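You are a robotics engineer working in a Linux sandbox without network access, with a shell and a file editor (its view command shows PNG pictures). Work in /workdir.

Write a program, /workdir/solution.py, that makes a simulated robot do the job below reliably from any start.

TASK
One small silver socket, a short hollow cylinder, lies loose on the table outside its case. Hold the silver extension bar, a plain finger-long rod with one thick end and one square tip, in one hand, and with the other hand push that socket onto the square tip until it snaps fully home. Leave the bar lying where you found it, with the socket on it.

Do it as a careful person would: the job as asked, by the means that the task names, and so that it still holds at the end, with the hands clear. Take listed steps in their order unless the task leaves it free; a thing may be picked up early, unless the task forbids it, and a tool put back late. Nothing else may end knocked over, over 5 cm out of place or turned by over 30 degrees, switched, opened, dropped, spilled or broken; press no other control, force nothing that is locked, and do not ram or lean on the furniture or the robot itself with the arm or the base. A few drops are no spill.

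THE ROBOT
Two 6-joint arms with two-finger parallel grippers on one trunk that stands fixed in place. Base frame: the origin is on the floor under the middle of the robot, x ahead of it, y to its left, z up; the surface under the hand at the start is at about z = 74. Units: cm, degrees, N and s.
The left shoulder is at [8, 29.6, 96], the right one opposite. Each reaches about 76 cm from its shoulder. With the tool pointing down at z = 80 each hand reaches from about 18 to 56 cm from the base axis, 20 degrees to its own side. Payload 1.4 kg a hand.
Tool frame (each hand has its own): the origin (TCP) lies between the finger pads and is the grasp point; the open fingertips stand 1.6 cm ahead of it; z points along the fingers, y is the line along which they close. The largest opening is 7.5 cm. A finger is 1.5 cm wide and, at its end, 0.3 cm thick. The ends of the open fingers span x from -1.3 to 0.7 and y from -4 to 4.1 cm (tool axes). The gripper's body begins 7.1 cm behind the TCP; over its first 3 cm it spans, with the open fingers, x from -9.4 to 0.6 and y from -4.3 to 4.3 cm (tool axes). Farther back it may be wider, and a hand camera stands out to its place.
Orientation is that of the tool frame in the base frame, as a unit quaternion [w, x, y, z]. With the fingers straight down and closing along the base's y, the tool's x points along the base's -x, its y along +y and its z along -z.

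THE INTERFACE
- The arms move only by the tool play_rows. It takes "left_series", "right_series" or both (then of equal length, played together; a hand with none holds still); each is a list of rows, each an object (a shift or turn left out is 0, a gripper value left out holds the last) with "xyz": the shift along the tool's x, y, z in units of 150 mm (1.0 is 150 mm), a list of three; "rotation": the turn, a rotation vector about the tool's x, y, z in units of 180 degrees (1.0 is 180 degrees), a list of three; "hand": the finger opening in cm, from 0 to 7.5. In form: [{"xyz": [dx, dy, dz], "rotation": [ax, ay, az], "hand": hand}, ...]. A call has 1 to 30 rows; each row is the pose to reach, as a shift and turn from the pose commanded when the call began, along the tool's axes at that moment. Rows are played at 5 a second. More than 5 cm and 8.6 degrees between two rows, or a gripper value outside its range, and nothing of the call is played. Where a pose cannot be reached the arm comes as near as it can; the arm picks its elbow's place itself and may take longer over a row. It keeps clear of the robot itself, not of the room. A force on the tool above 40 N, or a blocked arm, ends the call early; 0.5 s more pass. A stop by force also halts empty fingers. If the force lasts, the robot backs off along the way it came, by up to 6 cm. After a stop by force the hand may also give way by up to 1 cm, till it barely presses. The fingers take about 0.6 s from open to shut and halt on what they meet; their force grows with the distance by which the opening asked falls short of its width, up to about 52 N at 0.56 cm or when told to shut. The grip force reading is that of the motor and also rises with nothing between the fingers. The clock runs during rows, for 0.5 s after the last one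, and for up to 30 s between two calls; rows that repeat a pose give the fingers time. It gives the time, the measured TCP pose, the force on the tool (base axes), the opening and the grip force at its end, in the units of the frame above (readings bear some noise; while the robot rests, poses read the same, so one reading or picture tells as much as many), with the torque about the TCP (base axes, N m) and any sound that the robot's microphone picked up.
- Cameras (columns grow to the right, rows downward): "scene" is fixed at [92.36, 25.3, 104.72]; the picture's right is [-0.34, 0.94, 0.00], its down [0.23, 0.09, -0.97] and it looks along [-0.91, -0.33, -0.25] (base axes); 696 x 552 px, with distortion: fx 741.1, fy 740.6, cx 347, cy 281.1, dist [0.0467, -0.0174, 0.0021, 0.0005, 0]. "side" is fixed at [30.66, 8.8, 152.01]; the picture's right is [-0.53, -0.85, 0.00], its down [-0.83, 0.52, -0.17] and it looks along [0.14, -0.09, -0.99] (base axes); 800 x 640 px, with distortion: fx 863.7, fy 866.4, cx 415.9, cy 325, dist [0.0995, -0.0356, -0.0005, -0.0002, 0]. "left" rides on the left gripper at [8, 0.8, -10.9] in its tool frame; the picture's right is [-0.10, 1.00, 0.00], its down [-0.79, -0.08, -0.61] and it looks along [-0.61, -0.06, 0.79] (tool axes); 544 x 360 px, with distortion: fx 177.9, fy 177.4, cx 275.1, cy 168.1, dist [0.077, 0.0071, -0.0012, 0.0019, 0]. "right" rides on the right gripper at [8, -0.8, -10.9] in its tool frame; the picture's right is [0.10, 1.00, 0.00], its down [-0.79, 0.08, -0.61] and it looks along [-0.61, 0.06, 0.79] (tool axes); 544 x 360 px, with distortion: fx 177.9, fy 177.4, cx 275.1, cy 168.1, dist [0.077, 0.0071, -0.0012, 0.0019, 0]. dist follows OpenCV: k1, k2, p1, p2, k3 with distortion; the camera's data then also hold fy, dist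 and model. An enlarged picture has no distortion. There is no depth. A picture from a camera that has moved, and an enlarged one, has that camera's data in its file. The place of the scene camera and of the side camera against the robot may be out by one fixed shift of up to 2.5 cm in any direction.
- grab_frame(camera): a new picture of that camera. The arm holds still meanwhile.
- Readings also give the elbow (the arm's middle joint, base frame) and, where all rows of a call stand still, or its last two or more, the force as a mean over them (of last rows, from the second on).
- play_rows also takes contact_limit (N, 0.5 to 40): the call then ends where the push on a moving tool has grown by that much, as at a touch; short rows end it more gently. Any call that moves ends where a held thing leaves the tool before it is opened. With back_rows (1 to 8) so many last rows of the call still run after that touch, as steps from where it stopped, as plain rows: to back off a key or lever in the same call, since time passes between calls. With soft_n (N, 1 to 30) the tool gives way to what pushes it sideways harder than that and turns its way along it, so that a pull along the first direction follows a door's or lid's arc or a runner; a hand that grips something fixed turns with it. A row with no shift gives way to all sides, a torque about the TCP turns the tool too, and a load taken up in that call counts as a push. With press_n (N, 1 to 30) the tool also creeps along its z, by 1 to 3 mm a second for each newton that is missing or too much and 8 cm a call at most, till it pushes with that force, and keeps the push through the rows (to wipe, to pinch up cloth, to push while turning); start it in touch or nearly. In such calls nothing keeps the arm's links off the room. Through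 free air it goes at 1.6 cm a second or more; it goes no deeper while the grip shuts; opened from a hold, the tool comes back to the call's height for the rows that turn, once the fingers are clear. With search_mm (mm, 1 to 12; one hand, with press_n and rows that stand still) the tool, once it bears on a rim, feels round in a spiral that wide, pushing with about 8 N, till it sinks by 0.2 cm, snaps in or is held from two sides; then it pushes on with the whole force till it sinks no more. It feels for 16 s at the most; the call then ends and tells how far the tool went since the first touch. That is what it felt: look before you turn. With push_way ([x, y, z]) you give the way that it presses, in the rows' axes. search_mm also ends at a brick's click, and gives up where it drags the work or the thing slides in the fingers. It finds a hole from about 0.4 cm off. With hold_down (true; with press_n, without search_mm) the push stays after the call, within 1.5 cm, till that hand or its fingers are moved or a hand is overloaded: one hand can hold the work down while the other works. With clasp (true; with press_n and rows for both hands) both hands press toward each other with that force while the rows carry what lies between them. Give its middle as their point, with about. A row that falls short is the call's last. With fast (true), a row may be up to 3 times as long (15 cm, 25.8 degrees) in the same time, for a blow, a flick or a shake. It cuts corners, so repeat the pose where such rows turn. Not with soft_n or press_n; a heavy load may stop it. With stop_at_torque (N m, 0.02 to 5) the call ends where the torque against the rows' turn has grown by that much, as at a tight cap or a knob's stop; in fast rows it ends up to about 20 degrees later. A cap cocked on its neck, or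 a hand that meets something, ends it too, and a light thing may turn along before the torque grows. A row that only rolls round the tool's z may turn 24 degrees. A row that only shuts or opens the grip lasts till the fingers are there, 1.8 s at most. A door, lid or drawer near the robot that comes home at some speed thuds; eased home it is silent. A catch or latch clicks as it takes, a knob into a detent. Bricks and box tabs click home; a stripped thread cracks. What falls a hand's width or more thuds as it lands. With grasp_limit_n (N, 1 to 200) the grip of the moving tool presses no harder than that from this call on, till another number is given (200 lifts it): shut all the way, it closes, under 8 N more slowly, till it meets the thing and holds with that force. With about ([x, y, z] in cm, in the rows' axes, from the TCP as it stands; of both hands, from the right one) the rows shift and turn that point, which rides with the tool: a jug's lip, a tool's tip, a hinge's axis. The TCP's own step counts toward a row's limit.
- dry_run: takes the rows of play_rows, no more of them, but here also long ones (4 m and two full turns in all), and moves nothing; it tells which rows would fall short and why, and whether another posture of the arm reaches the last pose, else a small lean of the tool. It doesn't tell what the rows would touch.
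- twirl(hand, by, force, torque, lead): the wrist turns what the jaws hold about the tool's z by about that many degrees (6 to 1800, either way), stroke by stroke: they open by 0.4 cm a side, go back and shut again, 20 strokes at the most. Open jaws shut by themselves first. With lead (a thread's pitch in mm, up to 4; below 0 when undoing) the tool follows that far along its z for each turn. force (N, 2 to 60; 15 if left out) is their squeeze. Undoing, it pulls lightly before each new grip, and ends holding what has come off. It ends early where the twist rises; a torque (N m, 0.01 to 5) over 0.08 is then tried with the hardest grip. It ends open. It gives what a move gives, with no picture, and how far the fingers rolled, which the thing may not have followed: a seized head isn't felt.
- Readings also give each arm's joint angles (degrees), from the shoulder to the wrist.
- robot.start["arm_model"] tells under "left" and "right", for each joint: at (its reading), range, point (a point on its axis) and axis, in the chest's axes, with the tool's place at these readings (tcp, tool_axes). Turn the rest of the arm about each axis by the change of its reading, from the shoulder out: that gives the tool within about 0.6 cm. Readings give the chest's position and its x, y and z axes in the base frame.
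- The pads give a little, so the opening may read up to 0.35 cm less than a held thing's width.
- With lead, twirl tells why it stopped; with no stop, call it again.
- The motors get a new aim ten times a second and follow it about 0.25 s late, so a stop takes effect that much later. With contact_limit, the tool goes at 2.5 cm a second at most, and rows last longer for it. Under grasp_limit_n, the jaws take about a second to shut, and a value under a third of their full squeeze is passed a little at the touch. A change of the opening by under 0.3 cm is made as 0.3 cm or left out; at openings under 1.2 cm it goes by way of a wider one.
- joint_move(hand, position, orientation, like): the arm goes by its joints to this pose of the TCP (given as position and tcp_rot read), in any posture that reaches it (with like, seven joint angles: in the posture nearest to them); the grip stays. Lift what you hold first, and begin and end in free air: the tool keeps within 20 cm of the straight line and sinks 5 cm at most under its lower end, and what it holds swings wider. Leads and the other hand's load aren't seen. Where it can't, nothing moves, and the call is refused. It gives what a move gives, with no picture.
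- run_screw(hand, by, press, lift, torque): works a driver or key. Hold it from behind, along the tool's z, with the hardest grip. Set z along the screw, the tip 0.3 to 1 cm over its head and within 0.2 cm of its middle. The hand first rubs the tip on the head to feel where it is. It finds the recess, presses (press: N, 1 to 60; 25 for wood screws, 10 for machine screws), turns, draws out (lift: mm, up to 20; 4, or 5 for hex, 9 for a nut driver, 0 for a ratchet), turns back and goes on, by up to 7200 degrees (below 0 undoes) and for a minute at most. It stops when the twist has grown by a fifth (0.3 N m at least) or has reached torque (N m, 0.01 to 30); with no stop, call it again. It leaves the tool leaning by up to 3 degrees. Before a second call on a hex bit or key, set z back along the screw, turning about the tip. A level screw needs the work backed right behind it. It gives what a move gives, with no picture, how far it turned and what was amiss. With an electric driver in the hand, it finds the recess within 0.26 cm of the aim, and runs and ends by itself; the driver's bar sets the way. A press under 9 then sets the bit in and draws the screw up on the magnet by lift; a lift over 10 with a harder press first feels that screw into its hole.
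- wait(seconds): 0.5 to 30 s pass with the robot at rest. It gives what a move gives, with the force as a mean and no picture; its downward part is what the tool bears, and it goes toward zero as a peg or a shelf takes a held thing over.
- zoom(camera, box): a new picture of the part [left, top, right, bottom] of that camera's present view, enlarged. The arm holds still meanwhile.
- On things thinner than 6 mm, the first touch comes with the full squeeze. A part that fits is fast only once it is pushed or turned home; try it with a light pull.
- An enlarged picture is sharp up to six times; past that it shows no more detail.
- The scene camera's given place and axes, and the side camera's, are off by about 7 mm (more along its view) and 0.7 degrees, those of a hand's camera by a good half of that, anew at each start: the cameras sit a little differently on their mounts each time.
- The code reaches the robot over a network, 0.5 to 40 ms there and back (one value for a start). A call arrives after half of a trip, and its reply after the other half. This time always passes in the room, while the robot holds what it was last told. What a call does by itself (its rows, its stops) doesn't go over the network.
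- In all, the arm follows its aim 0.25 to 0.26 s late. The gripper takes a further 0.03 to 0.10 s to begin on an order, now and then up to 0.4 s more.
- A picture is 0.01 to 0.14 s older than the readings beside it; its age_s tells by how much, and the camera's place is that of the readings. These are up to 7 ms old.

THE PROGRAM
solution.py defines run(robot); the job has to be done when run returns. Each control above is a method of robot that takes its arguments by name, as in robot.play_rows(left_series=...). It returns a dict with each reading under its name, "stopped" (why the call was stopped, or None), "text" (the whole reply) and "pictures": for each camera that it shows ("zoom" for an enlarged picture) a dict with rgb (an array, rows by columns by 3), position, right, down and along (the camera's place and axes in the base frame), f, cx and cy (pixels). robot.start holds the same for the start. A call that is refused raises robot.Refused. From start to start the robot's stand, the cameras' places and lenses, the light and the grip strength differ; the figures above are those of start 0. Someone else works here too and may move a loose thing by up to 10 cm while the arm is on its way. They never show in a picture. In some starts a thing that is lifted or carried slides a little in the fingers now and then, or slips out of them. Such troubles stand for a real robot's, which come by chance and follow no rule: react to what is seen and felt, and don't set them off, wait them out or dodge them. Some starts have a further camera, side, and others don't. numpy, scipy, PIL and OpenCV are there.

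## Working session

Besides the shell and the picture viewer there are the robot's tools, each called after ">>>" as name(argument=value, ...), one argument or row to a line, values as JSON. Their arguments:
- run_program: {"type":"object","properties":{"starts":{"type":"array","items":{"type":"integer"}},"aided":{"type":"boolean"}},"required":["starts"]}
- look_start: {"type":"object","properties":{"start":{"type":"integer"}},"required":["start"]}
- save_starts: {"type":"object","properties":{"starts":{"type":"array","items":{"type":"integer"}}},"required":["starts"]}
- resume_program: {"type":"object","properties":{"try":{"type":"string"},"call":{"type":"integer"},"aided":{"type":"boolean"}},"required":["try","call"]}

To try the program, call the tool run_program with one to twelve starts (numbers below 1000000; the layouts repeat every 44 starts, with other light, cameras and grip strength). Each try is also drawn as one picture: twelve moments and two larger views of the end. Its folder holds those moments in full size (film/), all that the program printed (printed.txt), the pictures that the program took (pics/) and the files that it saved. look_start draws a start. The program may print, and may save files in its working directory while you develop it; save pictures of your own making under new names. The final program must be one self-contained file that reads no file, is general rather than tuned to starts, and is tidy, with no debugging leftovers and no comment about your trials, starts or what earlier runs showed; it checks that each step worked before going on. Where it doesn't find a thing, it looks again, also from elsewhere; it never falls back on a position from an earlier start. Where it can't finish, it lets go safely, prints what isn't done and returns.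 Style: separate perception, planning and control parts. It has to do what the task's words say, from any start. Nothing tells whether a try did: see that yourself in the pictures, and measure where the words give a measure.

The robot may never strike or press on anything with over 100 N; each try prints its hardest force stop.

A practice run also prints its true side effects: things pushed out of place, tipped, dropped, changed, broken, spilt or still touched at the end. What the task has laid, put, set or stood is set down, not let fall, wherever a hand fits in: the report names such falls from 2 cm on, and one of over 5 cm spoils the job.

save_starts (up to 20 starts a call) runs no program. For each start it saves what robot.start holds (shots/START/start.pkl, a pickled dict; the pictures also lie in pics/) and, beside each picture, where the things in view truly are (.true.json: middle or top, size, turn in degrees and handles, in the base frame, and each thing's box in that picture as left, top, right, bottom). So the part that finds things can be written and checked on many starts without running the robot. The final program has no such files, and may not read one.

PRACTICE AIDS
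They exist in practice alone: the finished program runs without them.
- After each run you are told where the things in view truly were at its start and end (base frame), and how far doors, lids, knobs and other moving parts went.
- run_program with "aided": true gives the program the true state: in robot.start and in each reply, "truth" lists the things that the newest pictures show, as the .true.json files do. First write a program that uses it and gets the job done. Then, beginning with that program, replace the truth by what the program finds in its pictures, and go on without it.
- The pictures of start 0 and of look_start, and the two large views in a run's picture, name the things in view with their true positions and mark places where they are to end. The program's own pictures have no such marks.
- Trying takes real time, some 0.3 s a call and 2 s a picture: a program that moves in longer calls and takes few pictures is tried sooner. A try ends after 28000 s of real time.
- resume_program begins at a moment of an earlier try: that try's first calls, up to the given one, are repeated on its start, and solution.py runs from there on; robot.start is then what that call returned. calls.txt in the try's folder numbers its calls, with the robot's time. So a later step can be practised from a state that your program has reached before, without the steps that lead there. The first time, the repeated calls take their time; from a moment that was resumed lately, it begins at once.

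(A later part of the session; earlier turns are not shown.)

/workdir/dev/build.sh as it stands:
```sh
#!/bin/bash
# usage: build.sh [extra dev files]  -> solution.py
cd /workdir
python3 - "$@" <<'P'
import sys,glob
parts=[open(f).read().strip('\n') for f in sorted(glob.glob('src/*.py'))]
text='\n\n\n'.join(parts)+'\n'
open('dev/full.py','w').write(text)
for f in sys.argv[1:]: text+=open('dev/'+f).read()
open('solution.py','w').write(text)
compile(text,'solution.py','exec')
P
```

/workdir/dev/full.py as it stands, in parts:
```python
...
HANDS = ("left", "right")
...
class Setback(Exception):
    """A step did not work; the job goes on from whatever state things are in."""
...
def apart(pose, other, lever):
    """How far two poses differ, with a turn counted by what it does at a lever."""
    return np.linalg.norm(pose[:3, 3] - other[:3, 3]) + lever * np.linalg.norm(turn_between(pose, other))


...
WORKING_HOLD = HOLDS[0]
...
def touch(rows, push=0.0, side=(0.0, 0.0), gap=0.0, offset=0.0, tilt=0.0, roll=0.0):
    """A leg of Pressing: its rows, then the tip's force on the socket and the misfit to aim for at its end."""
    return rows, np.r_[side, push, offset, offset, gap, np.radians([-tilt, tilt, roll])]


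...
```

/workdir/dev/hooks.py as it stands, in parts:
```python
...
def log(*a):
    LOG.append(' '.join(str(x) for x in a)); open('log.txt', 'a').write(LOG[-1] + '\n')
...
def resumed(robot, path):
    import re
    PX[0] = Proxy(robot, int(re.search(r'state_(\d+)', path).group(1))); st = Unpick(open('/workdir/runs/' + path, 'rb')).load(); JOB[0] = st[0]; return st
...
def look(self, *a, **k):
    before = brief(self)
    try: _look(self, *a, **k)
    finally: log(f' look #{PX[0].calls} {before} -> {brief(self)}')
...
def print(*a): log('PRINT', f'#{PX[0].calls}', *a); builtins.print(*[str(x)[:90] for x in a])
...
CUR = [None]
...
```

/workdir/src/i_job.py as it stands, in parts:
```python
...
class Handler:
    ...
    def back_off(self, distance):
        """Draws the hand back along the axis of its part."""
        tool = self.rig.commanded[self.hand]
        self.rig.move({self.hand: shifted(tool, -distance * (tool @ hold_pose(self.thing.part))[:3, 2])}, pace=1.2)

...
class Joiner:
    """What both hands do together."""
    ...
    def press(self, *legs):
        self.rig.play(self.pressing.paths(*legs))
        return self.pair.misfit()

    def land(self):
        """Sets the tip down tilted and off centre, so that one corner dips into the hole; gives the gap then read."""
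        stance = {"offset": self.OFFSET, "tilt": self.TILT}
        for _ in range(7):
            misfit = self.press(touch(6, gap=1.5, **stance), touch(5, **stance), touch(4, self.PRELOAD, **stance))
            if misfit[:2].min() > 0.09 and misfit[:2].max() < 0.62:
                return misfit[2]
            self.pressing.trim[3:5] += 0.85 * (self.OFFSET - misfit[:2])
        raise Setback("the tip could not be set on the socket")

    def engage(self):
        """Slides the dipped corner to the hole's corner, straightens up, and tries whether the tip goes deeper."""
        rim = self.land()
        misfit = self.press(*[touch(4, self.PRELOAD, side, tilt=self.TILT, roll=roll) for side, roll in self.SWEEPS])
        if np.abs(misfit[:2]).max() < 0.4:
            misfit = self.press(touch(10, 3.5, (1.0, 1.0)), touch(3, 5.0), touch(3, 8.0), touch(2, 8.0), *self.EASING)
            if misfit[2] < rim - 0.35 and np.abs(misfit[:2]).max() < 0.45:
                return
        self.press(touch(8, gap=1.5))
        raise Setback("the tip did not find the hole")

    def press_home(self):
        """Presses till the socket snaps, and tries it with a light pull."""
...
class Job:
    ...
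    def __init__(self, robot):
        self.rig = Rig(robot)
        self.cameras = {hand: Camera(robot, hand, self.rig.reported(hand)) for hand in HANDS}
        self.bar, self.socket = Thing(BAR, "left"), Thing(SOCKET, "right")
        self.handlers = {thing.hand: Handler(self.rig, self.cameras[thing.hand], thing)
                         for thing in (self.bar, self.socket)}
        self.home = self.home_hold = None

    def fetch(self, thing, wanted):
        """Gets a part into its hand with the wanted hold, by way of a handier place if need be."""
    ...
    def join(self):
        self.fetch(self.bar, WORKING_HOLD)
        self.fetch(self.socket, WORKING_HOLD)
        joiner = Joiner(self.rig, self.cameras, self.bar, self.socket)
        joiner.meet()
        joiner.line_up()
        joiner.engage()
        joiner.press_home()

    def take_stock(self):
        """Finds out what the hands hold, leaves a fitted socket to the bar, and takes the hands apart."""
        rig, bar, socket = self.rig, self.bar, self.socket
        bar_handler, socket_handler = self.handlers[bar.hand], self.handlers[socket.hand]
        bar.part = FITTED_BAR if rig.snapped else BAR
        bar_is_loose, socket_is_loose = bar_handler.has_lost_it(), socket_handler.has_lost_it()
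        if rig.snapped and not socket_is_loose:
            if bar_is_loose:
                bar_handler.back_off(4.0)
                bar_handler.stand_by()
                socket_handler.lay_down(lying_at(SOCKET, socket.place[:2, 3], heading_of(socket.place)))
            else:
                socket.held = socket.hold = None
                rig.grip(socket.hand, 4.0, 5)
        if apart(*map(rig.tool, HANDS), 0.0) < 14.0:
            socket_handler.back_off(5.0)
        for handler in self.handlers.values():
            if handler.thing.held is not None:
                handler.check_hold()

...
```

```bash
cd /workdir && ls runs | tail -20 && for d in runs/036_*; do echo == $d; grep -E "press #|RIM|Setback|held" $d/log.txt | cut -c1-190 | head -40; done
```

```text
034_start100
034_start101
034_start102
034_start103
034_start104
034_start105
034_start106
034_start107
034_start108
034_start109
034_start110
034_start111
035_start105
035_start110
036_start110
036_start13
036_start17
036_start25
036_start30
036_start38
== runs/036_start110
  held left [ 0.08 -0.04  0.2 ] [ 0.   0.2 -0.7] roll 158 0
  held right [-0.02  0.    0.19] [-0.   1.3  0.3] roll 59 0
  press #104 F [0.  0.  2.5] trim [ 0.12 -0.05 -1.37] -> [-0.5   0.11 -0.25] [-6.4  9.9 -2. ]
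  press #105 F [0.  0.  2.5] trim [ 0.82  0.13 -1.37] -> [-0.04  0.38 -0.31] [-6.7  9.6 -2.3]
  press #106 F [0.  0.  2.5] trim [ 1.13  0.08 -1.37] -> [ 0.56  0.47 -0.48] [-6.7  9.8 -2.1]
RIM -0.48
  press #107 F [0.  0.  2.5] trim [ 1.13  0.08 -1.37] -> [ 0.62  0.64 -0.29] [ 0.   0.3 -1.6]
RIMTEST 0.19 [ 0.62  0.64 -0.29]
  press #108 F [0. 0. 0.] trim [ 1.13  0.08 -1.37] -> [1.63 0.74 1.34] [-0.4  0.6  0.1]
  press #109 F [0.  0.  2.5] trim [ 1.13  0.08 -1.37] -> [ 0.45  0.21 -0.47] [-6.4  9.7 -2.1]
RIM -0.47
  press #110 F [1.2 1.2 2.5] trim [ 1.13  0.08 -1.37] -> [-0.14 -0.06 -0.67] [-6.3  9.8 -2.7]
  press #111 F [0.  0.  2.5] trim [ 1.13  0.08 -1.37] -> [-0.09  0.1  -0.8 ] [ 1.4  0.2 -1.7]
  press #112 F [0. 0. 0.] trim [ 1.13  0.08 -1.37] -> [-0.15  0.12 -0.15] [ 2.6  0.1 -2. ]
PRINT #112 Setback: the tip did not find the hole
  held left [ 0.29  0.01 -0.13] [-0.1 -4.8 -2.9] roll 160 0
  held right [-0.08  0.01  0.18] [-0.   4.8  0.7] roll 180 0
PRINT #138 Setback: the two parts are not seen together
  held left [-0.15 -0.03  0.25] [-0.   7.9  0.7] roll 160 0
  held right [-0.24  0.    0.03] [ 0.5 21.3 -2.5] roll -179 0
  press #161 F [0.  0.  2.5] trim [-0.05  0.12 -0.86] -> [-1.45  0.36 -1.51] [-4.2  9.8 -3.1]
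  press #162 F [0.  0.  2.5] trim [ 1.45  0.09 -0.86] -> [ 0.67  0.38 -0.58] [-6.  10.4 -2.1]
  press #163 F [0.  0.  2.5] trim [ 1.15  0.04 -0.86] -> [ 0.52  0.4  -0.56] [-6.2 10.3 -2. ]
RIM -0.56
  press #164 F [1.2 1.2 2.5] trim [ 1.15  0.04 -0.86] -> [ 0.25 -0.08 -0.68] [-5.9  9.8 -2.4]
  press #165 F [0.  0.  2.5] trim [ 1.15  0.04 -0.86] -> [ 0.2   0.02 -0.76] [ 1.3  0.4 -2.1]
  press #166 F [0. 0. 0.] trim [ 1.15  0.04 -0.86] -> [ 0.6  -0.21  1.17] [ 0.4  0.6 -1.4]
PRINT #166 Setback: the tip did not find the hole
  held left [-0.14 -0.03  0.22] [-0.   8.1  0.5] roll 159 0
  held right [-0.27  0.02  0.15] [ 0.3 19.9 -1.9] roll -175 None
  held right [-0.03  0.01  0.15] [-0.   0.2  0.5] roll 0 0
  press #258 F [0.  0.  2.5] trim [ 0.07 -0.14 -1.81] -> [-0.17  0.59 -0.3 ] [-7.4  9.8 -1.6]
  press #259 F [0.  0.  2.5] trim [ 0.49 -0.37 -1.81] -> [ 0.23  0.36 -0.34] [-7.5  9.6 -1.4]
RIM -0.34
  press #260 F [1.2 1.2 2.5] trim [ 0.49 -0.37 -1.81] -> [ 0.11 -0.09 -0.58] [-6.8  9.6 -1.8]
  press #261 F [0.  0.  2.5] trim [ 0.49 -0.37 -1.81] -> [ 0.08  0.08 -0.69] [ 0.9  0.3 -0.7]
  press #262 F [0.  0.  2.5] trim [ 0.49 -0.37 -1.81] -> [ 0.21 -0.   -1.25] [2.2 0.2 0.1]
  press #263 F [ 0.  0. -4.] trim [ 0.49 -0.37 -1.81] -> [ 0.04  0.08 -0.36] [ 0.6 -0.1 -0.4]
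  press #264 F [0. 0. 0.] trim [ 0.49 -0.37 -1.81] -> [ 0.04  0.03 -0.71] [ 1.3 -0.1 -0.5]
  held left [-0.21 -0.05  0.31] [-0.   9.2  0.4] roll 159 0
== runs/036_start13
  held left [-0.06  0.    0.24] [-0.   0.5  0.7] roll 175 0
#43 t=54.5 stopped in row 5 (left hand): the held thing left the tool; the commanded pose is now the measured one ['stopped in row 5 (left hand): the held thing left the tool; the commanded 
PRINT #43 Setback: stopped in row 5 (left hand): the held thing left the tool
  held left [0.18 0.02 0.08] [-0.   0.4  1.5] roll 19 0
  held right [ 0.08  0.02 -0.02] [-0.   0.5  0.2] roll 60 0
  press #155 F [0.  0.  2.5] trim [ 0.31  0.1  -1.57] -> [ 1.22  0.94 -1.85] [-5.7 12.6  1.7]
  press #156 F [0.  0.  2.5] trim [-0.45 -0.43 -1.57] -> [ 0.22  0.15 -0.26] [-7.3  9.9  0.7]
RIM -0.26
  press #157 F [0.  0.  2.5] trim [-0.45 -0.43 -1.57] -> [ 0.23  0.27 -0.29] [0.3 0.8 2. ]
RIMTEST -0.03 [ 0.23  0.27 -0.29]
  press #158 F [0. 0. 0.] trim [-0.45 -0.43 -1.57] -> [-0.3   0.14  1.45] [-0.5 -0.5  1.4]
  press #159 F [0.  0.  2.5] trim [-0.45 -0.43 -1.57] -> [ 0.06  0.35 -0.24] [-7.6  9.5  0.9]
  press #160 F [0.  0.  2.5] trim [-0.24 -0.46 -1.57] -> [ 0.31  0.44 -0.32] [-7.2  9.7  1.2]
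RIM -0.32
  press #161 F [1.2 1.2 2.5] trim [-0.24 -0.46 -1.57] -> [-0.04 -0.3  -0.42] [-7.3  9.9 -0.2]
  press #162 F [0.  0.  2.5] trim [-0.24 -0.46 -1.57] -> [ 0.04 -0.08 -0.75] [0.5 1.9 1.3]
  press #163 F [0.  0.  2.5] trim [-0.24 -0.46 -1.57] -> [ 0.06 -0.06 -1.31] [1.2 2.7 1.2]
  press #164 F [ 0.  0. -4.] trim [-0.24 -0.46 -1.57] -> [-0.19 -0.15 -0.6 ] [0.7 1.3 0.6]
  press #165 F [0. 0. 0.] trim [-0.24 -0.46 -1.57] -> [-0.05 -0.11 -0.94] [1.  1.9 1. ]
  held left [ 0.23  0.   -0.01] [-0.   1.   0.3] roll 21 0
== runs/036_start17
  held left [0.21 0.02 0.14] [-0.   0.2  1.1] roll 168 0
  held right [ 0.15  0.02 -0.07] [-0.   1.4  0.3] roll 65 0
  press #115 F [0.  0.  2.5] trim [-0.14  0.05 -1.04] -> [-0.47  0.23 -0.06] [-7.5  9.  -1.6]
  press #116 F [0.  0.  2.5] trim [ 0.53  0.13 -1.04] -> [ 0.25  0.48 -0.23] [-7.1  9.2 -1.8]
RIM -0.23
  press #117 F [0.  0.  2.5] trim [ 0.53  0.13 -1.04] -> [ 0.43  0.63 -0.09] [ 0.1  0.3 -1.7]
RIMTEST 0.14 [ 0.43  0.63 -0.09]
  press #118 F [0. 0. 0.] trim [ 0.53  0.13 -1.04] -> [0.97 0.67 1.33] [-0.3  0.1 -0.7]
  press #119 F [0.  0.  2.5] trim [ 0.53  0.13 -1.04] -> [ 0.01  0.11 -0.08] [-7.6  8.8 -1.7]
  press #120 F [0.  0.  2.5] trim [ 0.79  0.3  -1.04] -> [ 0.36  0.42 -0.24] [-7.1  9.1 -2. ]
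RIM -0.24
  press #121 F [1.2 1.2 2.5] trim [ 0.79  0.3  -1.04] -> [-0.13 -0.13 -0.41] [-7.4  8.5 -2. ]
  press #122 F [0.  0.  2.5] trim [ 0.79  0.3  -1.04] -> [-0.01 -0.   -0.6 ] [ 0.7 -0.3 -1.1]
  press #123 F [0.  0.  2.5] trim [ 0.79  0.3  -1.04] -> [ 0.02  0.03 -1.18] [ 2.5 -0.5 -0.8]
  press #124 F [ 0.  0. -4.] trim [ 0.79  0.3  -1.04] -> [-0.14 -0.02 -0.34] [ 1.  -0.5 -1.2]
  press #125 F [0. 0. 0.] trim [ 0.79  0.3  -1.04] -> [-0.12 -0.02 -0.71] [ 1.6 -0.9 -1.2]
  held left [0.18 0.01 0.16] [-0.   1.   0.1] roll 167 0
== runs/036_start25
  held left [-0.02 -0.02  0.23] [ 0.   0.1 -0.8] roll 159 0
  held right [ 0.05 -0.01  0.03] [-0.   0.7  0. ] roll 1 0
  press #105 F [0.  0.  2.5] trim [ 0.06  0.07 -1.43] -> [-0.7   0.15 -0.02] [-7.   9.2 -1.8]
  press #106 F [0.  0.  2.5] trim [ 0.93  0.21 -1.43] -> [ 0.34  0.38 -0.27] [-7.4  9.2 -1.4]
RIM -0.27
  press #107 F [0.  0.  2.5] trim [ 0.93  0.21 -1.43] -> [ 0.48  0.59 -0.23] [ 0.3  0.6 -1.7]
RIMTEST 0.04 [ 0.48  0.59 -0.23]
  press #108 F [0. 0. 0.] trim [ 0.93  0.21 -1.43] -> [1.31 0.5  1.34] [-0.3  0.4 -0.2]
  press #109 F [0.  0.  2.5] trim [ 0.93  0.21 -1.43] -> [ 0.21  0.27 -0.19] [-7.3  9.3 -1.5]
RIM -0.19
  press #110 F [1.2 1.2 2.5] trim [ 0.93  0.21 -1.43] -> [-0.24  0.09 -0.41] [-6.9  9.2 -2.4]
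  press #111 F [0.  0.  2.5] trim [ 0.93  0.21 -1.43] -> [-0.15  0.22 -0.76] [ 1.3  0.3 -1.8]
  press #112 F [0.  0.  2.5] trim [ 0.93  0.21 -1.43] -> [-0.21  0.21 -1.25] [ 2.6 -0.3 -1.5]
  press #113 F [ 0.  0. -4.] trim [ 0.93  0.21 -1.43] -> [-0.16  0.17 -0.39] [ 1.1 -0.1 -1.6]
  press #114 F [0. 0. 0.] trim [ 0.93  0.21 -1.43] -> [-0.14  0.14 -0.79] [ 1.6 -0.2 -1.3]
  held left [-0.01 -0.    0.22] [ 0.   0.3 -0.5] roll 157 0
== runs/036_start30
  held left [ 0.12 -0.02  0.18] [ 0.   0.3 -0.7] roll 150 0
  held right [-0.01  0.    0.04] [-0.   0.6  0.1] roll 59 0
  press #104 F [0.  0.  2.5] trim [ 0.24  0.05 -1.6 ] -> [-0.25  0.25 -0.15] [-6.5  9.2 -0.4]
  press #105 F [0.  0.  2.5] trim [ 0.73  0.11 -1.6 ] -> [ 0.47  0.58 -0.34] [-6.2  9.3 -0.3]
RIM -0.34
  press #106 F [0.  0.  2.5] trim [ 0.73  0.11 -1.6 ] -> [ 0.44  0.75 -0.21] [ 0.1  0.5 -0.9]
RIMTEST 0.12 [ 0.44  0.75 -0.21]
  press #107 F [0. 0. 0.] trim [ 0.73  0.11 -1.6 ] -> [0.92 0.64 1.34] [-0.4  0.1 -0.3]
  press #108 F [0.  0.  2.5] trim [ 0.73  0.11 -1.6 ] -> [-0.05  0.26 -0.17] [-6.5  9.  -1. ]
  press #109 F [0.  0.  2.5] trim [ 1.05  0.16 -1.6 ] -> [ 0.49  0.37 -0.32] [-6.5  9.3 -0.7]
RIM -0.32
  press #110 F [1.2 1.2 2.5] trim [ 1.05  0.16 -1.6 ] -> [-0.08 -0.06 -0.47] [-6.2  9.1 -1.3]
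  press #111 F [0.  0.  2.5] trim [ 1.05  0.16 -1.6 ] -> [-0.05  0.07 -0.7 ] [ 1.3  0.2 -1.3]
  press #112 F [0.  0.  2.5] trim [ 1.05  0.16 -1.6 ] -> [-0.07  0.07 -1.22] [ 2.7 -0.2 -0.9]
  press #113 F [ 0.  0. -4.] trim [ 1.05  0.16 -1.6 ] -> [-0.05  0.04 -0.4 ] [ 1.1 -0.4 -1.1]
  press #114 F [0. 0. 0.] trim [ 1.05  0.16 -1.6 ] -> [-0.04  0.   -0.78] [ 1.8 -0.4 -1.1]
  held left [ 0.09 -0.01  0.22] [ 0.   0.8 -0.5] roll 148 0
== runs/036_start38
  held left [-0.    0.02  0.25] [-0.   0.3  1.2] roll 168 0
  held right [ 0.13  0.   -0.  ] [ 0.   1.4 -0. ] roll 67 0
  press #119 F [0.  0.  2.5] trim [-0.1  -0.02 -1.67] -> [-0.76 -0.   -0.18] [-7.1  9.  -1.9]
  press #120 F [0.  0.  2.5] trim [ 0.82  0.26 -1.67] -> [ 0.27  0.46 -0.44] [-7.   9.1 -1.9]
RIM -0.44
  press #121 F [0.  0.  2.5] trim [ 0.82  0.26 -1.67] -> [ 0.39  0.61 -0.3 ] [ 0.2  0.4 -1.7]
RIMTEST 0.14 [ 0.39  0.61 -0.3 ]
  press #122 F [0. 0. 0.] trim [ 0.82  0.26 -1.67] -> [1.26 0.89 1.22] [ 0.   0.3 -0.5]
  press #123 F [0.  0.  2.5] trim [ 0.82  0.26 -1.67] -> [ 0.19  0.33 -0.43] [-7.1  9.  -1.8]
RIM -0.43
  press #124 F [1.2 1.2 2.5] trim [ 0.82  0.26 -1.67] -> [-0.2  -0.16 -0.54] [-7.   8.4 -2.4]
  press #125 F [0.  0.  2.5] trim [ 0.82  0.26 -1.67] -> [-0.13 -0.03 -0.72] [ 1.2  0.1 -1.6]
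  press #126 F [0. 0. 0.] trim [ 0.82  0.26 -1.67] -> [-0.22 -0.01 -0.13] [ 2.2  0.  -1.7]
PRINT #126 Setback: the tip did not find the hole
  held left [-0.04  0.01  0.29] [-0.   0.5  0.4] roll 168 0
  held right [0.1  0.01 0.04] [-0.   1.2  0. ] roll -173 0
  press #149 F [0.  0.  2.5] trim [ 0.09  0.06 -1.52] -> [-1.25  0.08 -0.29] [-7.   8.9 -2.7]
  press #150 F [0.  0.  2.5] trim [ 1.43  0.26 -1.52] -> [ 0.55  0.44 -0.55] [-7.1  9.4 -2. ]
RIM -0.55
  press #151 F [1.2 1.2 2.5] trim [ 1.43  0.26 -1.52] -> [-0.17 -0.14 -0.63] [-6.9  8.7 -2.8]
  press #152 F [0.  0.  2.5] trim [ 1.43  0.26 -1.52] -> [-0.08 -0.03 -0.84] [ 1.6  0.1 -2.6]
  press #153 F [0. 0. 0.] trim [ 1.43  0.26 -1.52] -> [-0.18  0.05 -0.16] [ 3.   0.  -2.6]
PRINT #153 Setback: the tip did not find the hole
  held left [-0.02  0.02  0.25] [ 0.   1.4 -0. ] roll 169 0
  held right [ 0.1   0.01 -0.02] [-0.   3.1  0.5] roll -174 0
PRINT #171 Setback: the two parts are not seen together
  held left [-0.41  0.01  0.4 ] [ 0.2 20.9 -1.3] roll -169 None
  held right [-0.23  0.03  0.31] [ 0.3 20.5 -1.4] roll -177 None
  held left [0.12 0.   0.19] [-0.   0.7  0.2] roll 7 0
#222 t=279.8 stopped in row 8 (left hand): the held thing left the tool; the commanded pose is now the measured one ['stopped in row 8 (left hand): the held thing left the tool; the commande
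PRINT #222 Setback: stopped in row 8 (left hand): the held thing left the tool
  held right [-0.15  0.    0.16] [ 0.4 21.5 -2.2] roll -178 None
#273 t=338.7 stopped in row 7 (left hand): the held thing left the tool; the commanded pose is now the measured one ['stopped in row 7 (left hand): the held thing left the tool; the commande
PRINT #273 Setback: stopped in row 7 (left hand): the held thing left the tool
  held right [-0.16  0.    0.18] [ 0.4 21.4 -2.3] roll -177 None
  held left [ 0.28 -0.01 -0.  ] [ 0.   1.7 -1.3] roll 18 0
  held right [0.23 0.   0.04] [-0.   0.4  0.3] roll 62 0
  press #409 F [0.  0.  2.5] trim [ 0.07 -0.2  -1.38] -> [ 0.63  1.02 -0.37] [-7.8  9.2  1. ]
  press #410 F [0.  0.  2.5] trim [-0.19 -0.79 -1.38] -> [ 0.49  0.17 -0.3 ] [-7.6  9.4  0.6]
RIM -0.3
```

```bash
cd /workdir && grep -E "press #|RIM|Setback|held|look #|pressing from" runs/036_start38/log.txt | cut -c1-170 | tail -n +52 | head -90; echo; for d in runs/0[2-3]*_start*; do if [ -f $d/log.txt ]; then a=$(grep -c "^press_home" $d/log.txt); b=$(grep -c "snap" $d/log.txt); echo -n "$a/$b "; fi; done
```

```text
  pressing from [-0.07  0.2   1.38] [-0.8  0.1 -0.6]
  press #409 F [0.  0.  2.5] trim [ 0.07 -0.2  -1.38] -> [ 0.63  1.02 -0.37] [-7.8  9.2  1. ]
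  press #410 F [0.  0.  2.5] trim [-0.19 -0.79 -1.38] -> [ 0.49  0.17 -0.3 ] [-7.6  9.4  0.6]
RIM -0.3
  press #411 F [1.2 1.2 2.5] trim [-0.19 -0.79 -1.38] -> [-0.08 -0.26 -0.38] [-7.6  9.2 -0.9]
  press #412 F [0.  0.  2.5] trim [-0.19 -0.79 -1.38] -> [-0.04 -0.1  -0.54] [0.4 1.3 0.9]
  press #413 F [0. 0. 0.] trim [-0.19 -0.79 -1.38] -> [-0.02 -0.01 -0.02] [1.  2.8 0.7]
PRINT #413 Setback: the tip did not find the hole
  held left [ 0.23  0.01 -0.11] [ 0.   6.  -0.5] roll 20 0
  held right [ 0.2  -0.01  0.07] [-0.   0.4  0.2] roll 180 0
 look #423 [7.48 5.47 5.34] [-0.3  0.1  0.8] -> [4.13 7.72 7.35] [-12.9 -12.6   5.4]
 look #436 [ 0.23 -0.06  4.22] [ 0.  -0.5 -0.2] -> [ 0.26 -0.08  4.2 ] [-0.5 -0.4  0.4]
PRINT #436 Setback: the two parts are not seen together
  held left [ 0.11  0.01 -0.31] [-0.2 19.6  1.4] roll 17 None
  held right [ 0.22 -0.    0.02] [-0.   2.2  0.2] roll 178 0
  held left [ 0.09 -0.01  0.21] [-0.  -0.1 -0.4] roll 158 0
 look #501 [-7.34  5.5   5.47] [ 0.3  0.2 -0.9] -> [-9.51  4.11  7.57] [-2.9  1.3 -5.3]
 look #506 [0.07 0.2  4.27] [-0.4  0.3  0.5] -> [0.56 0.87 4.08] [0.1 1.2 0.2]
 look #510 [-0.16  0.02  1.52] [-0.8 -0.8  0.4] -> [ 0.01 -0.07  1.68] [-0.9 -1.   0.8]
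  pressing from [ 0.01 -0.07  1.68] [-0.9 -1.   0.8]
  press #511 F [0.  0.  2.5] trim [-0.01  0.07 -1.68] -> [-0.21  0.36 -0.13] [-7.   8.9 -1.3]
  press #512 F [0.  0.  2.5] trim [ 0.44  0.03 -1.68] -> [ 0.65  0.61 -0.32] [-7.   9.3 -0.8]
  press #513 F [0.  0.  2.5] trim [ 0.16 -0.22 -1.68] -> [ 0.36  0.48 -0.37] [-7.   8.9 -0.7]
RIM -0.37
  press #514 F [1.2 1.2 2.5] trim [ 0.16 -0.22 -1.68] -> [-0.26 -0.13 -0.42] [-6.6  9.1 -1.6]
  press #515 F [0.  0.  2.5] trim [ 0.16 -0.22 -1.68] -> [-0.18 -0.06 -0.59] [ 1.1  0.3 -1.1]
  press #516 F [0. 0. 0.] trim [ 0.16 -0.22 -1.68] -> [-0.23 -0.03  0.01] [ 2.5  0.3 -1.1]
PRINT #516 Setback: the tip did not find the hole
  held left [ 0.29  0.03 -0.11] [-0.1 -4.4 -2.5] roll 158 0
  held right [0.18 0.01 0.03] [-0.   4.5  0.7] roll -179 0
#520 t=658.5 stopped in row 7 (left hand): the held thing left the tool; the commanded pose is now the measured one ['stopped in row 7 (left hand): the held thing left th
PRINT #520 Setback: stopped in row 7 (left hand): the held thing left the tool
  held right [-0.08  0.02  0.25] [-0.2 11.2  1.6] roll -178 0
  held left [0.24 0.04 0.01] [-0.   0.6  1.4] roll 91 0
 look #584 [ 7.08 -6.33  5.12] [0.  0.6 1.6] -> [ 7.94 -5.75  6.32] [0.1 6.3 3.5]
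 look #590 [ 0.02 -0.09  4.08] [0.1 0.  0.4] -> [-0.04 -0.89  4.01] [-1.3 -0.1 -0.3]
 look #596 [-0.03  0.04  1.63] [-0.1 -0.  -0. ] -> [0.02 0.06 1.8 ] [ 0.5 -0.3  0.8]
  pressing from [0.02 0.06 1.8 ] [ 0.5 -0.3  0.8]
  press #597 F [0.  0.  2.5] trim [-0.02 -0.06 -1.8 ] -> [ 1.49 -0.34 -1.6 ] [-4.8  8.5  2.9]
  press #598 F [0.  0.  2.5] trim [-1.01  0.5  -1.8 ] -> [ 0.37  0.51 -0.4 ] [-6.9  9.   2.7]
RIM -0.4
  press #599 F [1.2 1.2 2.5] trim [-1.01  0.5  -1.8 ] -> [-0.37 -0.08 -0.41] [-7.7  8.9  1.3]
  press #600 F [0.  0.  2.5] trim [-1.01  0.5  -1.8 ] -> [-0.17  0.03 -0.35] [-0.3  0.5  2. ]
  press #601 F [0. 0. 0.] trim [-1.01  0.5  -1.8 ] -> [-0.01  0.02  0.28] [ 1.7 -0.3  2. ]
PRINT #601 Setback: the tip did not find the hole
  held left [0.22 0.03 0.04] [-0.   0.6  1.5] roll 91 0
  held right [ 0.09 -0.   -0.01] [ 0.1 11.8 -0.5] roll -179 0
 look #611 [ 7.55 -6.05  5.12] [0.2 0.  1.9] -> [ 8.11 -5.5   6.07] [-1.3  4.7  3.4]
 look #617 [-0.03 -0.07  4.02] [-0.2  0.2  0.2] -> [ 0.02 -0.93  4.13] [-0.8 -0.7  0.3]
 look #622 [0.01 0.01 1.46] [ 0.1  0.  -0. ] -> [0.19 0.04 1.59] [-0.1  0.3 -0.8]
  pressing from [0.19 0.04 1.59] [-0.1  0.3 -0.8]
  press #623 F [0.  0.  2.5] trim [-0.19 -0.04 -1.59] -> [ 1.95 -0.26 -1.8 ] [-4.7  7.9  3.8]
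  press #624 F [0.  0.  2.5] trim [-1.57  0.46 -1.59] -> [ 0.06  0.57 -0.21] [-7.5  8.8  2.3]
  press #625 F [0.  0.  2.5] trim [-1.35  0.24 -1.59] -> [ 0.23  0.49 -0.29] [-7.5  8.7  2.5]
RIM -0.29
  press #626 F [1.2 1.2 2.5] trim [-1.35  0.24 -1.59] -> [-0.22 -0.1  -0.31] [-8.   8.8  1.3]
  press #627 F [0.  0.  2.5] trim [-1.35  0.24 -1.59] -> [ 0.01 -0.02 -0.22] [-0.   0.8  2.5]
  press #628 F [0. 0. 0.] trim [-1.35  0.24 -1.59] -> [ 0.16 -0.02  0.39] [ 1.4 -0.   2.5]
PRINT #628 Setback: the tip did not find the hole
  held left [0.21 0.03 0.02] [-0.   1.5  1.1] roll 92 0
  held right [ 0.07 -0.    0.  ] [-0.  11.9  0. ] roll -178 0
 look #638 [ 6.93 -6.21  5.07] [0.5 0.  1.3] -> [ 7.8  -5.82  6.61] [-0.8  4.2  3.6]
 look #644 [ 0.05 -0.07  3.98] [0.1 0.2 0.2] -> [-0.19 -0.75  3.54] [-1.2  0.7 -0.4]
 look #648 [-0.03  0.04  1.53] [ 0.3 -0.  -0.2] -> [0.07 0.06 1.67] [ 0.7 -0.5 -0.3]
  pressing from [0.07 0.06 1.67] [ 0.7 -0.5 -0.3]
  press #649 F [0.  0.  2.5] trim [-0.07 -0.06 -1.67] -> [ 1.61 -0.33 -1.59] [-4.8  8.7  3. ]
  press #650 F [0.  0.  2.5] trim [-1.17  0.49 -1.67] -> [ 0.46  0.43 -0.38] [-7.   8.7  2.6]
RIM -0.38
  press #651 F [1.2 1.2 2.5] trim [-1.17  0.49 -1.67] -> [-0.32 -0.09 -0.29] [-7.8  9.1  1.6]
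  press #652 F [0.  0.  2.5] trim [-1.17  0.49 -1.67] -> [-0.06  0.01 -0.16] [-0.5  1.   2.1]
  press #653 F [0. 0. 0.] trim [-1.17  0.49 -1.67] -> [-0.48  0.21  1.31] [-0.2  0.6  2. ]
PRINT #653 Setback: the tip did not find the hole
  held left [0.2  0.03 0.03] [-0.   1.5  1.2] roll 92 0
  held right [ 0.1  -0.   -0.03] [-0.  11.9  0.3] roll -180 0
 look #663 [ 7.25 -6.05  5.12] [0.1 0.3 2. ] -> [ 8.02 -5.77  6.63] [-0.8  4.2  3.1]
 look #669 [-0.09 -0.04  4.08] [-0.2  0.2  0.1] -> [-0.34 -0.81  3.56] [-1.9  0.4 -1.4]
 look #673 [-0.03  0.03  1.54] [ 0.7  0.2 -0.4] -> [0.05 0.03 1.7 ] [ 0.9  0.1 -0.1]
  pressing from [0.05 0.03 1.7 ] [ 0.9  0.1 -0.1]
  press #674 F [0.  0.  2.5] trim [-0.05 -0.03 -1.7 ] -> [ 1.49 -0.22 -1.52] [-4.8  8.5  2.7]
  press #675 F [0.  0.  2.5] trim [-1.04  0.43 -1.7 ] -> [ 0.43  0.29 -0.41] [-7.   8.9  2.8]
RIM -0.41
  press #676 F [1.2 1.2 2.5] trim [-1.04  0.43 -1.7 ] -> [-0.32 -0.1  -0.35] [-7.3  9.2  1.5]
  press #677 F [0.  0.  2.5] trim [-1.04  0.43 -1.7 ] -> [-0.06  0.01 -0.23] [-0.3  0.8  1.9]
  press #678 F [0. 0. 0.] trim [-1.04  0.43 -1.7 ] -> [-0.37  0.29  1.27] [0.  0.5 1.7]
PRINT #678 Setback: the tip did not find the hole
  held left [0.18 0.03 0.04] [-0.   1.3  1.2] roll 92 0
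  held right [ 0.09 -0.01 -0.02] [ 0.1 11.8 -0.5] roll -179 0
 look #688 [ 6.9  -6.29  5.04] [ 0.7 -0.1  1.3] -> [ 7.56 -5.93  6.44] [-1.7  4.6  2.6]
 look #694 [0.09 0.05 3.97] [ 0.1  0.1 -0. ] -> [ 0.03 -0.65  3.76] [-0.6 -0.2 -0.6]
 look #698 [-0.01  0.    1.5 ] [-0.2 -0.1  0.4] -> [ 0.11 -0.01  1.75] [ 0.1 -0.7  0.5]

0/0 0/0 0/0 0/0 0/0 0/0 1/1 1/1 0/0 1/1 0/0 1/1 1/1 1/1 0/0 0/0 1/1 1/1 1/1 1/1 1/1 0/0 1/1 1/1 1/1 1/1 1/1 1/1 1/1 1/1 1/1 1/1 1/1 1/1 1/1 1/1 1/1 1/1 1/1 0/0 1/1 1/1 1/1 1/1 0/0 1/1 1/1 1/1 1/1 1/1 1/1 0/0 1/1 1/1 1/1 1/1 1/1 1/1 1/1 0/0 1/1 1/1 1/1 1/1 1/1 0/0 
```

```bash
cd /workdir && python3 - <<'P'
import re
p='src/i_job.py'; s=open(p).read()
s=s.replace('''            misfit = self.press(touch(6, gap=1.5, **stance), touch(5, **stance), touch(4, self.PRELOAD, **stance))
            if misfit[:2].min()''','''            misfit = self.press(touch(6, gap=1.5, **stance), touch(5, **stance), touch(4, self.PRELOAD, **stance))
            self.pressing.trim[8] -= 0.85 * misfit[5]
            if misfit[:2].min()''')
s=s.replace('''            if misfit[2] < rim - 0.35 and np.abs(misfit[:2]).max() < 0.45:
                return
        self.press(touch(8, gap=1.5))
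        raise Setback("the tip did not find the hole")
''','''            if misfit[2] < rim - 0.12 and np.abs(misfit[:2]).max() < 0.45:
                return
        misfit = self.press(touch(8, gap=1.5))
        if misfit[2] > 0.6 or np.abs(misfit[:2]).max() > 0.45:  # a tip that is in the hole does not come away so lightly
            raise Setback("the tip did not find the hole")
''')
open(p,'w').write(s)
P
ls runs/036_start38/*.pkl | tr '\n' ' '; ls dev; cat dev/res*.py 2>/dev/null | head -40
```

```text
runs/036_start38/state_0_take_stock.pkl runs/036_start38/state_122_engage.pkl runs/036_start38/state_126_take_stock.pkl runs/036_start38/state_127_check_hold.pkl runs/036_start38/state_128_check_hold.pkl runs/036_start38/state_129_meet.pkl runs/036_start38/state_148_engage.pkl runs/036_start38/state_153_take_stock.pkl runs/036_start38/state_154_check_hold.pkl runs/036_start38/state_155_check_hold.pkl runs/036_start38/state_156_meet.pkl runs/036_start38/state_171_take_stock.pkl runs/036_start38/state_172_check_hold.pkl runs/036_start38/state_173_check_hold.pkl runs/036_start38/state_175_lay_down.pkl runs/036_start38/state_184_take.pkl runs/036_start38/state_1_take.pkl runs/036_start38/state_220_check_hold.pkl runs/036_start38/state_222_check_hold.pkl runs/036_start38/state_222_take_stock.pkl runs/036_start38/state_223_take.pkl runs/036_start38/state_273_check_hold.pkl runs/036_start38/state_273_take_stock.pkl runs/036_start38/state_274_take.pkl runs/036_start38/state_327_check_hold.pkl runs/036_start38/state_329_lay_down.pkl runs/036_start38/state_339_take.pkl runs/036_start38/state_379_check_hold.pkl runs/036_start38/state_380_meet.pkl runs/036_start38/state_408_engage.pkl runs/036_start38/state_413_take_stock.pkl runs/036_start38/state_414_check_hold.pkl runs/036_start38/state_415_check_hold.pkl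 runs/036_start38/state_416_meet.pkl runs/036_start38/state_436_take_stock.pkl runs/036_start38/state_437_check_hold.pkl runs/036_start38/state_438_check_hold.pkl runs/036_start38/state_43_check_hold.pkl runs/036_start38/state_441_lay_down.pkl runs/036_start38/state_453_take.pkl runs/036_start38/state_45_take.pkl runs/036_start38/state_493_check_hold.pkl runs/036_start38/state_494_meet.pkl runs/036_start38/state_510_engage.pkl runs/036_start38/state_516_take_stock.pkl runs/036_start38/state_517_check_hold.pkl runs/036_start38/state_518_check_hold.pkl runs/036_start38/state_519_meet.pkl runs/036_start38/state_520_check_hold.pkl runs/036_start38/state_520_take_stock.pkl runs/036_start38/state_522_take.pkl runs/036_start38/state_576_check_hold.pkl runs/036_start38/state_577_meet.pkl runs/036_start38/state_596_engage.pkl runs/036_start38/state_601_take_stock.pkl runs/036_start38/state_602_check_hold.pkl runs/036_start38/state_603_check_hold.pkl runs/036_start38/state_604_meet.pkl runs/036_start38/state_622_engage.pkl runs/036_start38/state_628_take_stock.pkl runs/036_start38/state_629_check_hold.pkl runs/036_start38/state_630_check_hold.pkl runs/036_start38/state_631_meet.pkl runs/036_start38/state_648_engage.pkl runs/036_start38/state_653_take_stock.pkl runs/036_start38/state_654_check_hold.pkl runs/036_start38/state_655_check_hold.pkl runs/036_start38/state_656_meet.pkl runs/036_start38/state_673_engage.pkl runs/036_start38/state_678_take_stock.pkl runs/036_start38/state_679_check_hold.pkl runs/036_start38/state_680_check_hold.pkl runs/036_start38/state_681_meet.pkl runs/036_start38/state_698_engage.pkl runs/036_start38/state_703_take_stock.pkl runs/036_start38/state_704_check_hold.pkl runs/036_start38/state_705_check_hold.pkl runs/036_start38/state_706_meet.pkl runs/036_start38/state_723_engage.pkl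 runs/036_start38/state_728_take_stock.pkl runs/036_start38/state_729_check_hold.pkl runs/036_start38/state_730_check_hold.pkl runs/036_start38/state_731_meet.pkl runs/036_start38/state_748_engage.pkl runs/036_start38/state_753_take_stock.pkl runs/036_start38/state_754_check_hold.pkl runs/036_start38/state_755_check_hold.pkl runs/036_start38/state_757_lay_down.pkl runs/036_start38/state_770_lay_down.pkl runs/036_start38/state_84_check_hold.pkl runs/036_start38/state_85_meet.pkl runs/036_start38/trace.pkl a1.py
a10.py
a11.py
a12.py
a13.py
a14.py
a2.py
a3.pkl
a3.py
a4.py
a5.py
a6.py
a7.py
a8.pkl
a8.py
a9.py
base.py
batch.py
build.sh
collect.py
cover.py
ctl.py
e1.py
e10.py
e11.py
e12.py
e2.py
e3.py
e4.py
e5.py
e6.py
e7.py
e8.py
e9.py
faults.py
faults_now.py
firstlook.py
fit.py
fit2.py
full.py
full_old.py
hooks.py
kin.py
lag.py
lib.py
m.py
mk.sh
mkfaults.py
pair.py
plot.py
replay.py
res.py
rimtest.py
skew.py
skew2.py
t1.py
t2.py
t3.py
t4.py
t5.py
t6.py
x1.py
x2.py
x3.py
y1.py
z1.py
z2.py
z3.py
def restore(robot,run,seed):
    st=pickle.load(open(f'/workdir/shots/{seed}/start.pkl','rb')); S=pickle.load(open(f'/workdir/runs/{run}/state.pkl','rb'))
    R=Robo(robot,st); R.mount=S['mount']; R.cmd=S['cmd']; R.db=S['db']
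    if 'left_position' not in R.last: R.last=S['log'][-1]['r']
    return R,S,st
def proj(c,p):
    v=np.array(p)-c['position']; z=v@c['along']
    return c['cx']+c['f']*(v@c['right'])/z, c['cy']+c['f']*(v@c['down'])/z
def zoom_at(robot,cam,c,p,mag):
    u,v=proj(c,p); H,W=c['rgb'].shape[:2]; w,h=W/mag/2,H/mag/2
    u=np.clip(u,w,W-w); v=np.clip(v,h,H-h)
    return robot.zoom(camera=cam,box=[float(u-w),float(v-h),float(u+w),float(v+h)])
```

```bash
cd /workdir && cat > dev/r1.py <<'P'

def run(robot):
    job, joiner = resumed(robot, STATE)
    CUR[0] = (joiner.pressing, joiner.pair); joiner.pressing.fresh = False
    try:
        joiner.engage(); joiner.press_home()
    except Setback as e: print('Setback', e)
    log('snapped', job.rig.snapped)
    joiner.pair.look()
P
echo "STATE='036_start38/state_622_engage.pkl'" > dev/st.py; dev/build.sh hooks.py st.py r1.py; sed -n 620,624p runs/036_start38/calls.txt | cut -c1-150
```

```text
620 798.6 s play_rows
621 798.7 s zoom
622 798.7 s zoom
623 802.6 s play_rows
624 806.1 s play_rows
```

>>> resume_program(
  try="036_start38",
  call=622,
  aided=true,
)

```text
start 38: the program crashed; ended at 826 s after 17 calls; force stops 0; side effects: extension bar was pushed out of place; extension bar is still touched; socket is still touched; picture: runs/037_start38/film.png
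truly, at the start (base frame, cm): extension bar middle [53.0, -3.8, 74.7], turned 0.0 degrees; 10 mm socket middle [49.7, -10.0, 74.8], turned -90.0 degrees; 3 mm hex key middle [61.7, -20.9, 75.7], turned -74.0 degrees; 4 mm hex key middle [60.8, -24.0, 74.2], turned 8.0 degrees; wall switch middle [53.7, -42.1, 75.6], turned -98.0 degrees; hex key holder middle [63.0, -20.3, 74.9], turned -74.0 degrees; red test probe middle [54.1, -43.8, 77.3], turned 155.0 degrees; 5 mm hex key middle [62.8, -20.9, 75.2], turned -74.0 degrees; 6 mm hex key middle [62.8, -20.0, 75.2], turned -74.0 degrees; red test lead middle [57.0, -43.7, 76.5]; black test lead middle [56.4, -43.3, 74.7]; spare lead with a bare end middle [60.6, -41.9, 76.7]; multimeter dial middle [63.6, 26.0, 77.9], turned to -60.0 degrees (shut -60.0, open 60.0); red lead plug middle [55.6, -47.2, 74.4], turned 146.0 degrees; black lead plug middle [61.9, -41.1, 74.4], turned 80.0 degrees; black test probe middle [64.6, -40.2, 74.7], turned 71.0 degrees
truly, at the end (base frame, cm): extension bar middle [42.4, 3.8, 76.9], turned -23.0 degrees; 10 mm socket middle [40.9, 0.2, 76.9], turned -22.0 degrees; 6 mm hex key middle [62.8, -20.0, 75.2], turned -74.0 degrees; multimeter middle [65.0, 26.0, 75.7], turned -90.0 degrees; hex key holder middle [63.0, -20.3, 74.9], turned -74.0 degrees; 4 mm hex key middle [60.8, -24.0, 74.2], turned 8.0 degrees; 10 A cartridge fuse middle [78.0, 17.0, 74.5], turned -68.0 degrees; socket case lid middle [74.1, -19.9, 76.2], turned to -0.0 degrees (shut 0.0, open 165.0); socket case middle [75.3, -20.1, 74.6], turned 2.0 degrees; nine-volt battery middle [65.0, 40.0, 76.4], turned -76.0 degrees; 16 A cartridge fuse middle [84.0, 18.0, 74.5], turned -99.0 degrees; small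 ratchet middle [74.0, -27.1, 74.6], turned 6.0 degrees; wall switch middle [53.7, -42.1, 75.6], turned -98.0 degrees; adjustable wrench middle [74.9, -29.7, 74.6], turned 5.0 degrees; nine-volt battery middle [66.0, 45.0, 76.4], turned -111.0 degrees; red test probe middle [54.1, -43.8, 77.3], turned 155.0 degrees
truly, parts that move: multimeter dial turns from -60 (shut) to 60 (open) degrees: -60 at the start, -60 to -60 on the way, -60 at the end; socket case lid turns from 0 (shut) to 165 (open) degrees: -0 at the start, -0 to -0 on the way, -0 at the end
Traceback (most recent call last):
  File "solution.py", line 1495, in run
    joiner.pair.look()
    ~~~~~~~~~~~~~~~~^^
  File "solution.py", line 1436, in look
    try: _look(self, *a, **k)
         ~~~~~^^^^^^^^^^^^^^^
  File "solution.py", line 678, in look
    raise Setback("the two parts are not seen together")
<run_path>.Setback: the two parts are not seen together
```

```bash
cd /workdir && grep -vE "truth|fit #" runs/037_start38/log.txt | cut -c1-220
```

```text
engage #622 t=0 
  press #623 F [0.  0.  2.5] trim [-0.19 -0.04 -1.59] -> [ 1.92 -0.17 -1.68] [-4.6  8.4  3.4]
  press #624 F [0.  0.  2.5] trim [-1.55  0.38 -1.59] -> [ 0.41  0.42 -0.3 ] [-7.7  8.3  0.3]
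  press #625 F [1.2 1.2 2.5] trim [-1.55  0.38 -1.59] -> [-0.26 -0.08 -0.32] [-8.1  8.7 -0.7]
  press #626 F [0.  0.  2.5] trim [-1.55  0.38 -1.59] -> [ 0.   -0.04 -0.51] [0.5 0.2 0.4]
press_home #626 t=815.6 
#627 t=821.3 None ['heard: snap']
  press #627 F [0.  0.  2.5] trim [-1.55  0.38 -1.59] -> [-0.02  0.01 -1.03] [2.3 0.1 0.2]
  press #628 F [ 0.  0. -4.] trim [-1.55  0.38 -1.59] -> [ 0.02  0.07 -0.25] [ 0.7 -0.3 -0. ]
  press #629 F [0. 0. 0.] trim [-1.55  0.38 -1.59] -> [ 0.06  0.01 -0.64] [ 1.5 -0.4  0.3]
snapped True
 look #639 [ 0.06  0.01 -0.64] [ 1.5 -0.4  0.3] -> [ 0.05 -0.01 -0.65] [ 1.6 -0.3  0. ]
```

```bash
cd /workdir && python3 - <<'P'
p='src/i_job.py'; s=open(p).read()
s=s.replace('''        if apart(*map(rig.tool, HANDS), 0.0) < 14.0:
            socket_handler.back_off(5.0)
''','''        for distance in (5.0, 3.0):
            if apart(*map(rig.tool, HANDS), 0.0) < 14.0:
                socket_handler.back_off(distance)
''')
s=s.replace('''        self.home = self.home_hold = None
''','''        self.home = self.home_hold = None
        self.joinings = 0
''')
s=s.replace('''        self.fetch(self.bar, WORKING_HOLD)
        self.fetch(self.socket, WORKING_HOLD)
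        joiner = Joiner''','''        self.joinings += 1
        for thing in (self.bar, self.socket):
            if self.joinings % 4 == 0:  # the present holds may be what keeps the parts from fitting
                thing.hold = None
            self.fetch(thing, WORKING_HOLD)
        joiner = Joiner''')
open(p,'w').write(s)
P
cat > dev/rimlog.py <<'P'

_land0 = Joiner.land
def _land(self):
    r = _land0(self); log('RIM', round(r, 2)); return r
Joiner.land = _land
P
dev/build.sh hooks.py rimlog.py
```

```text
(no output)
```

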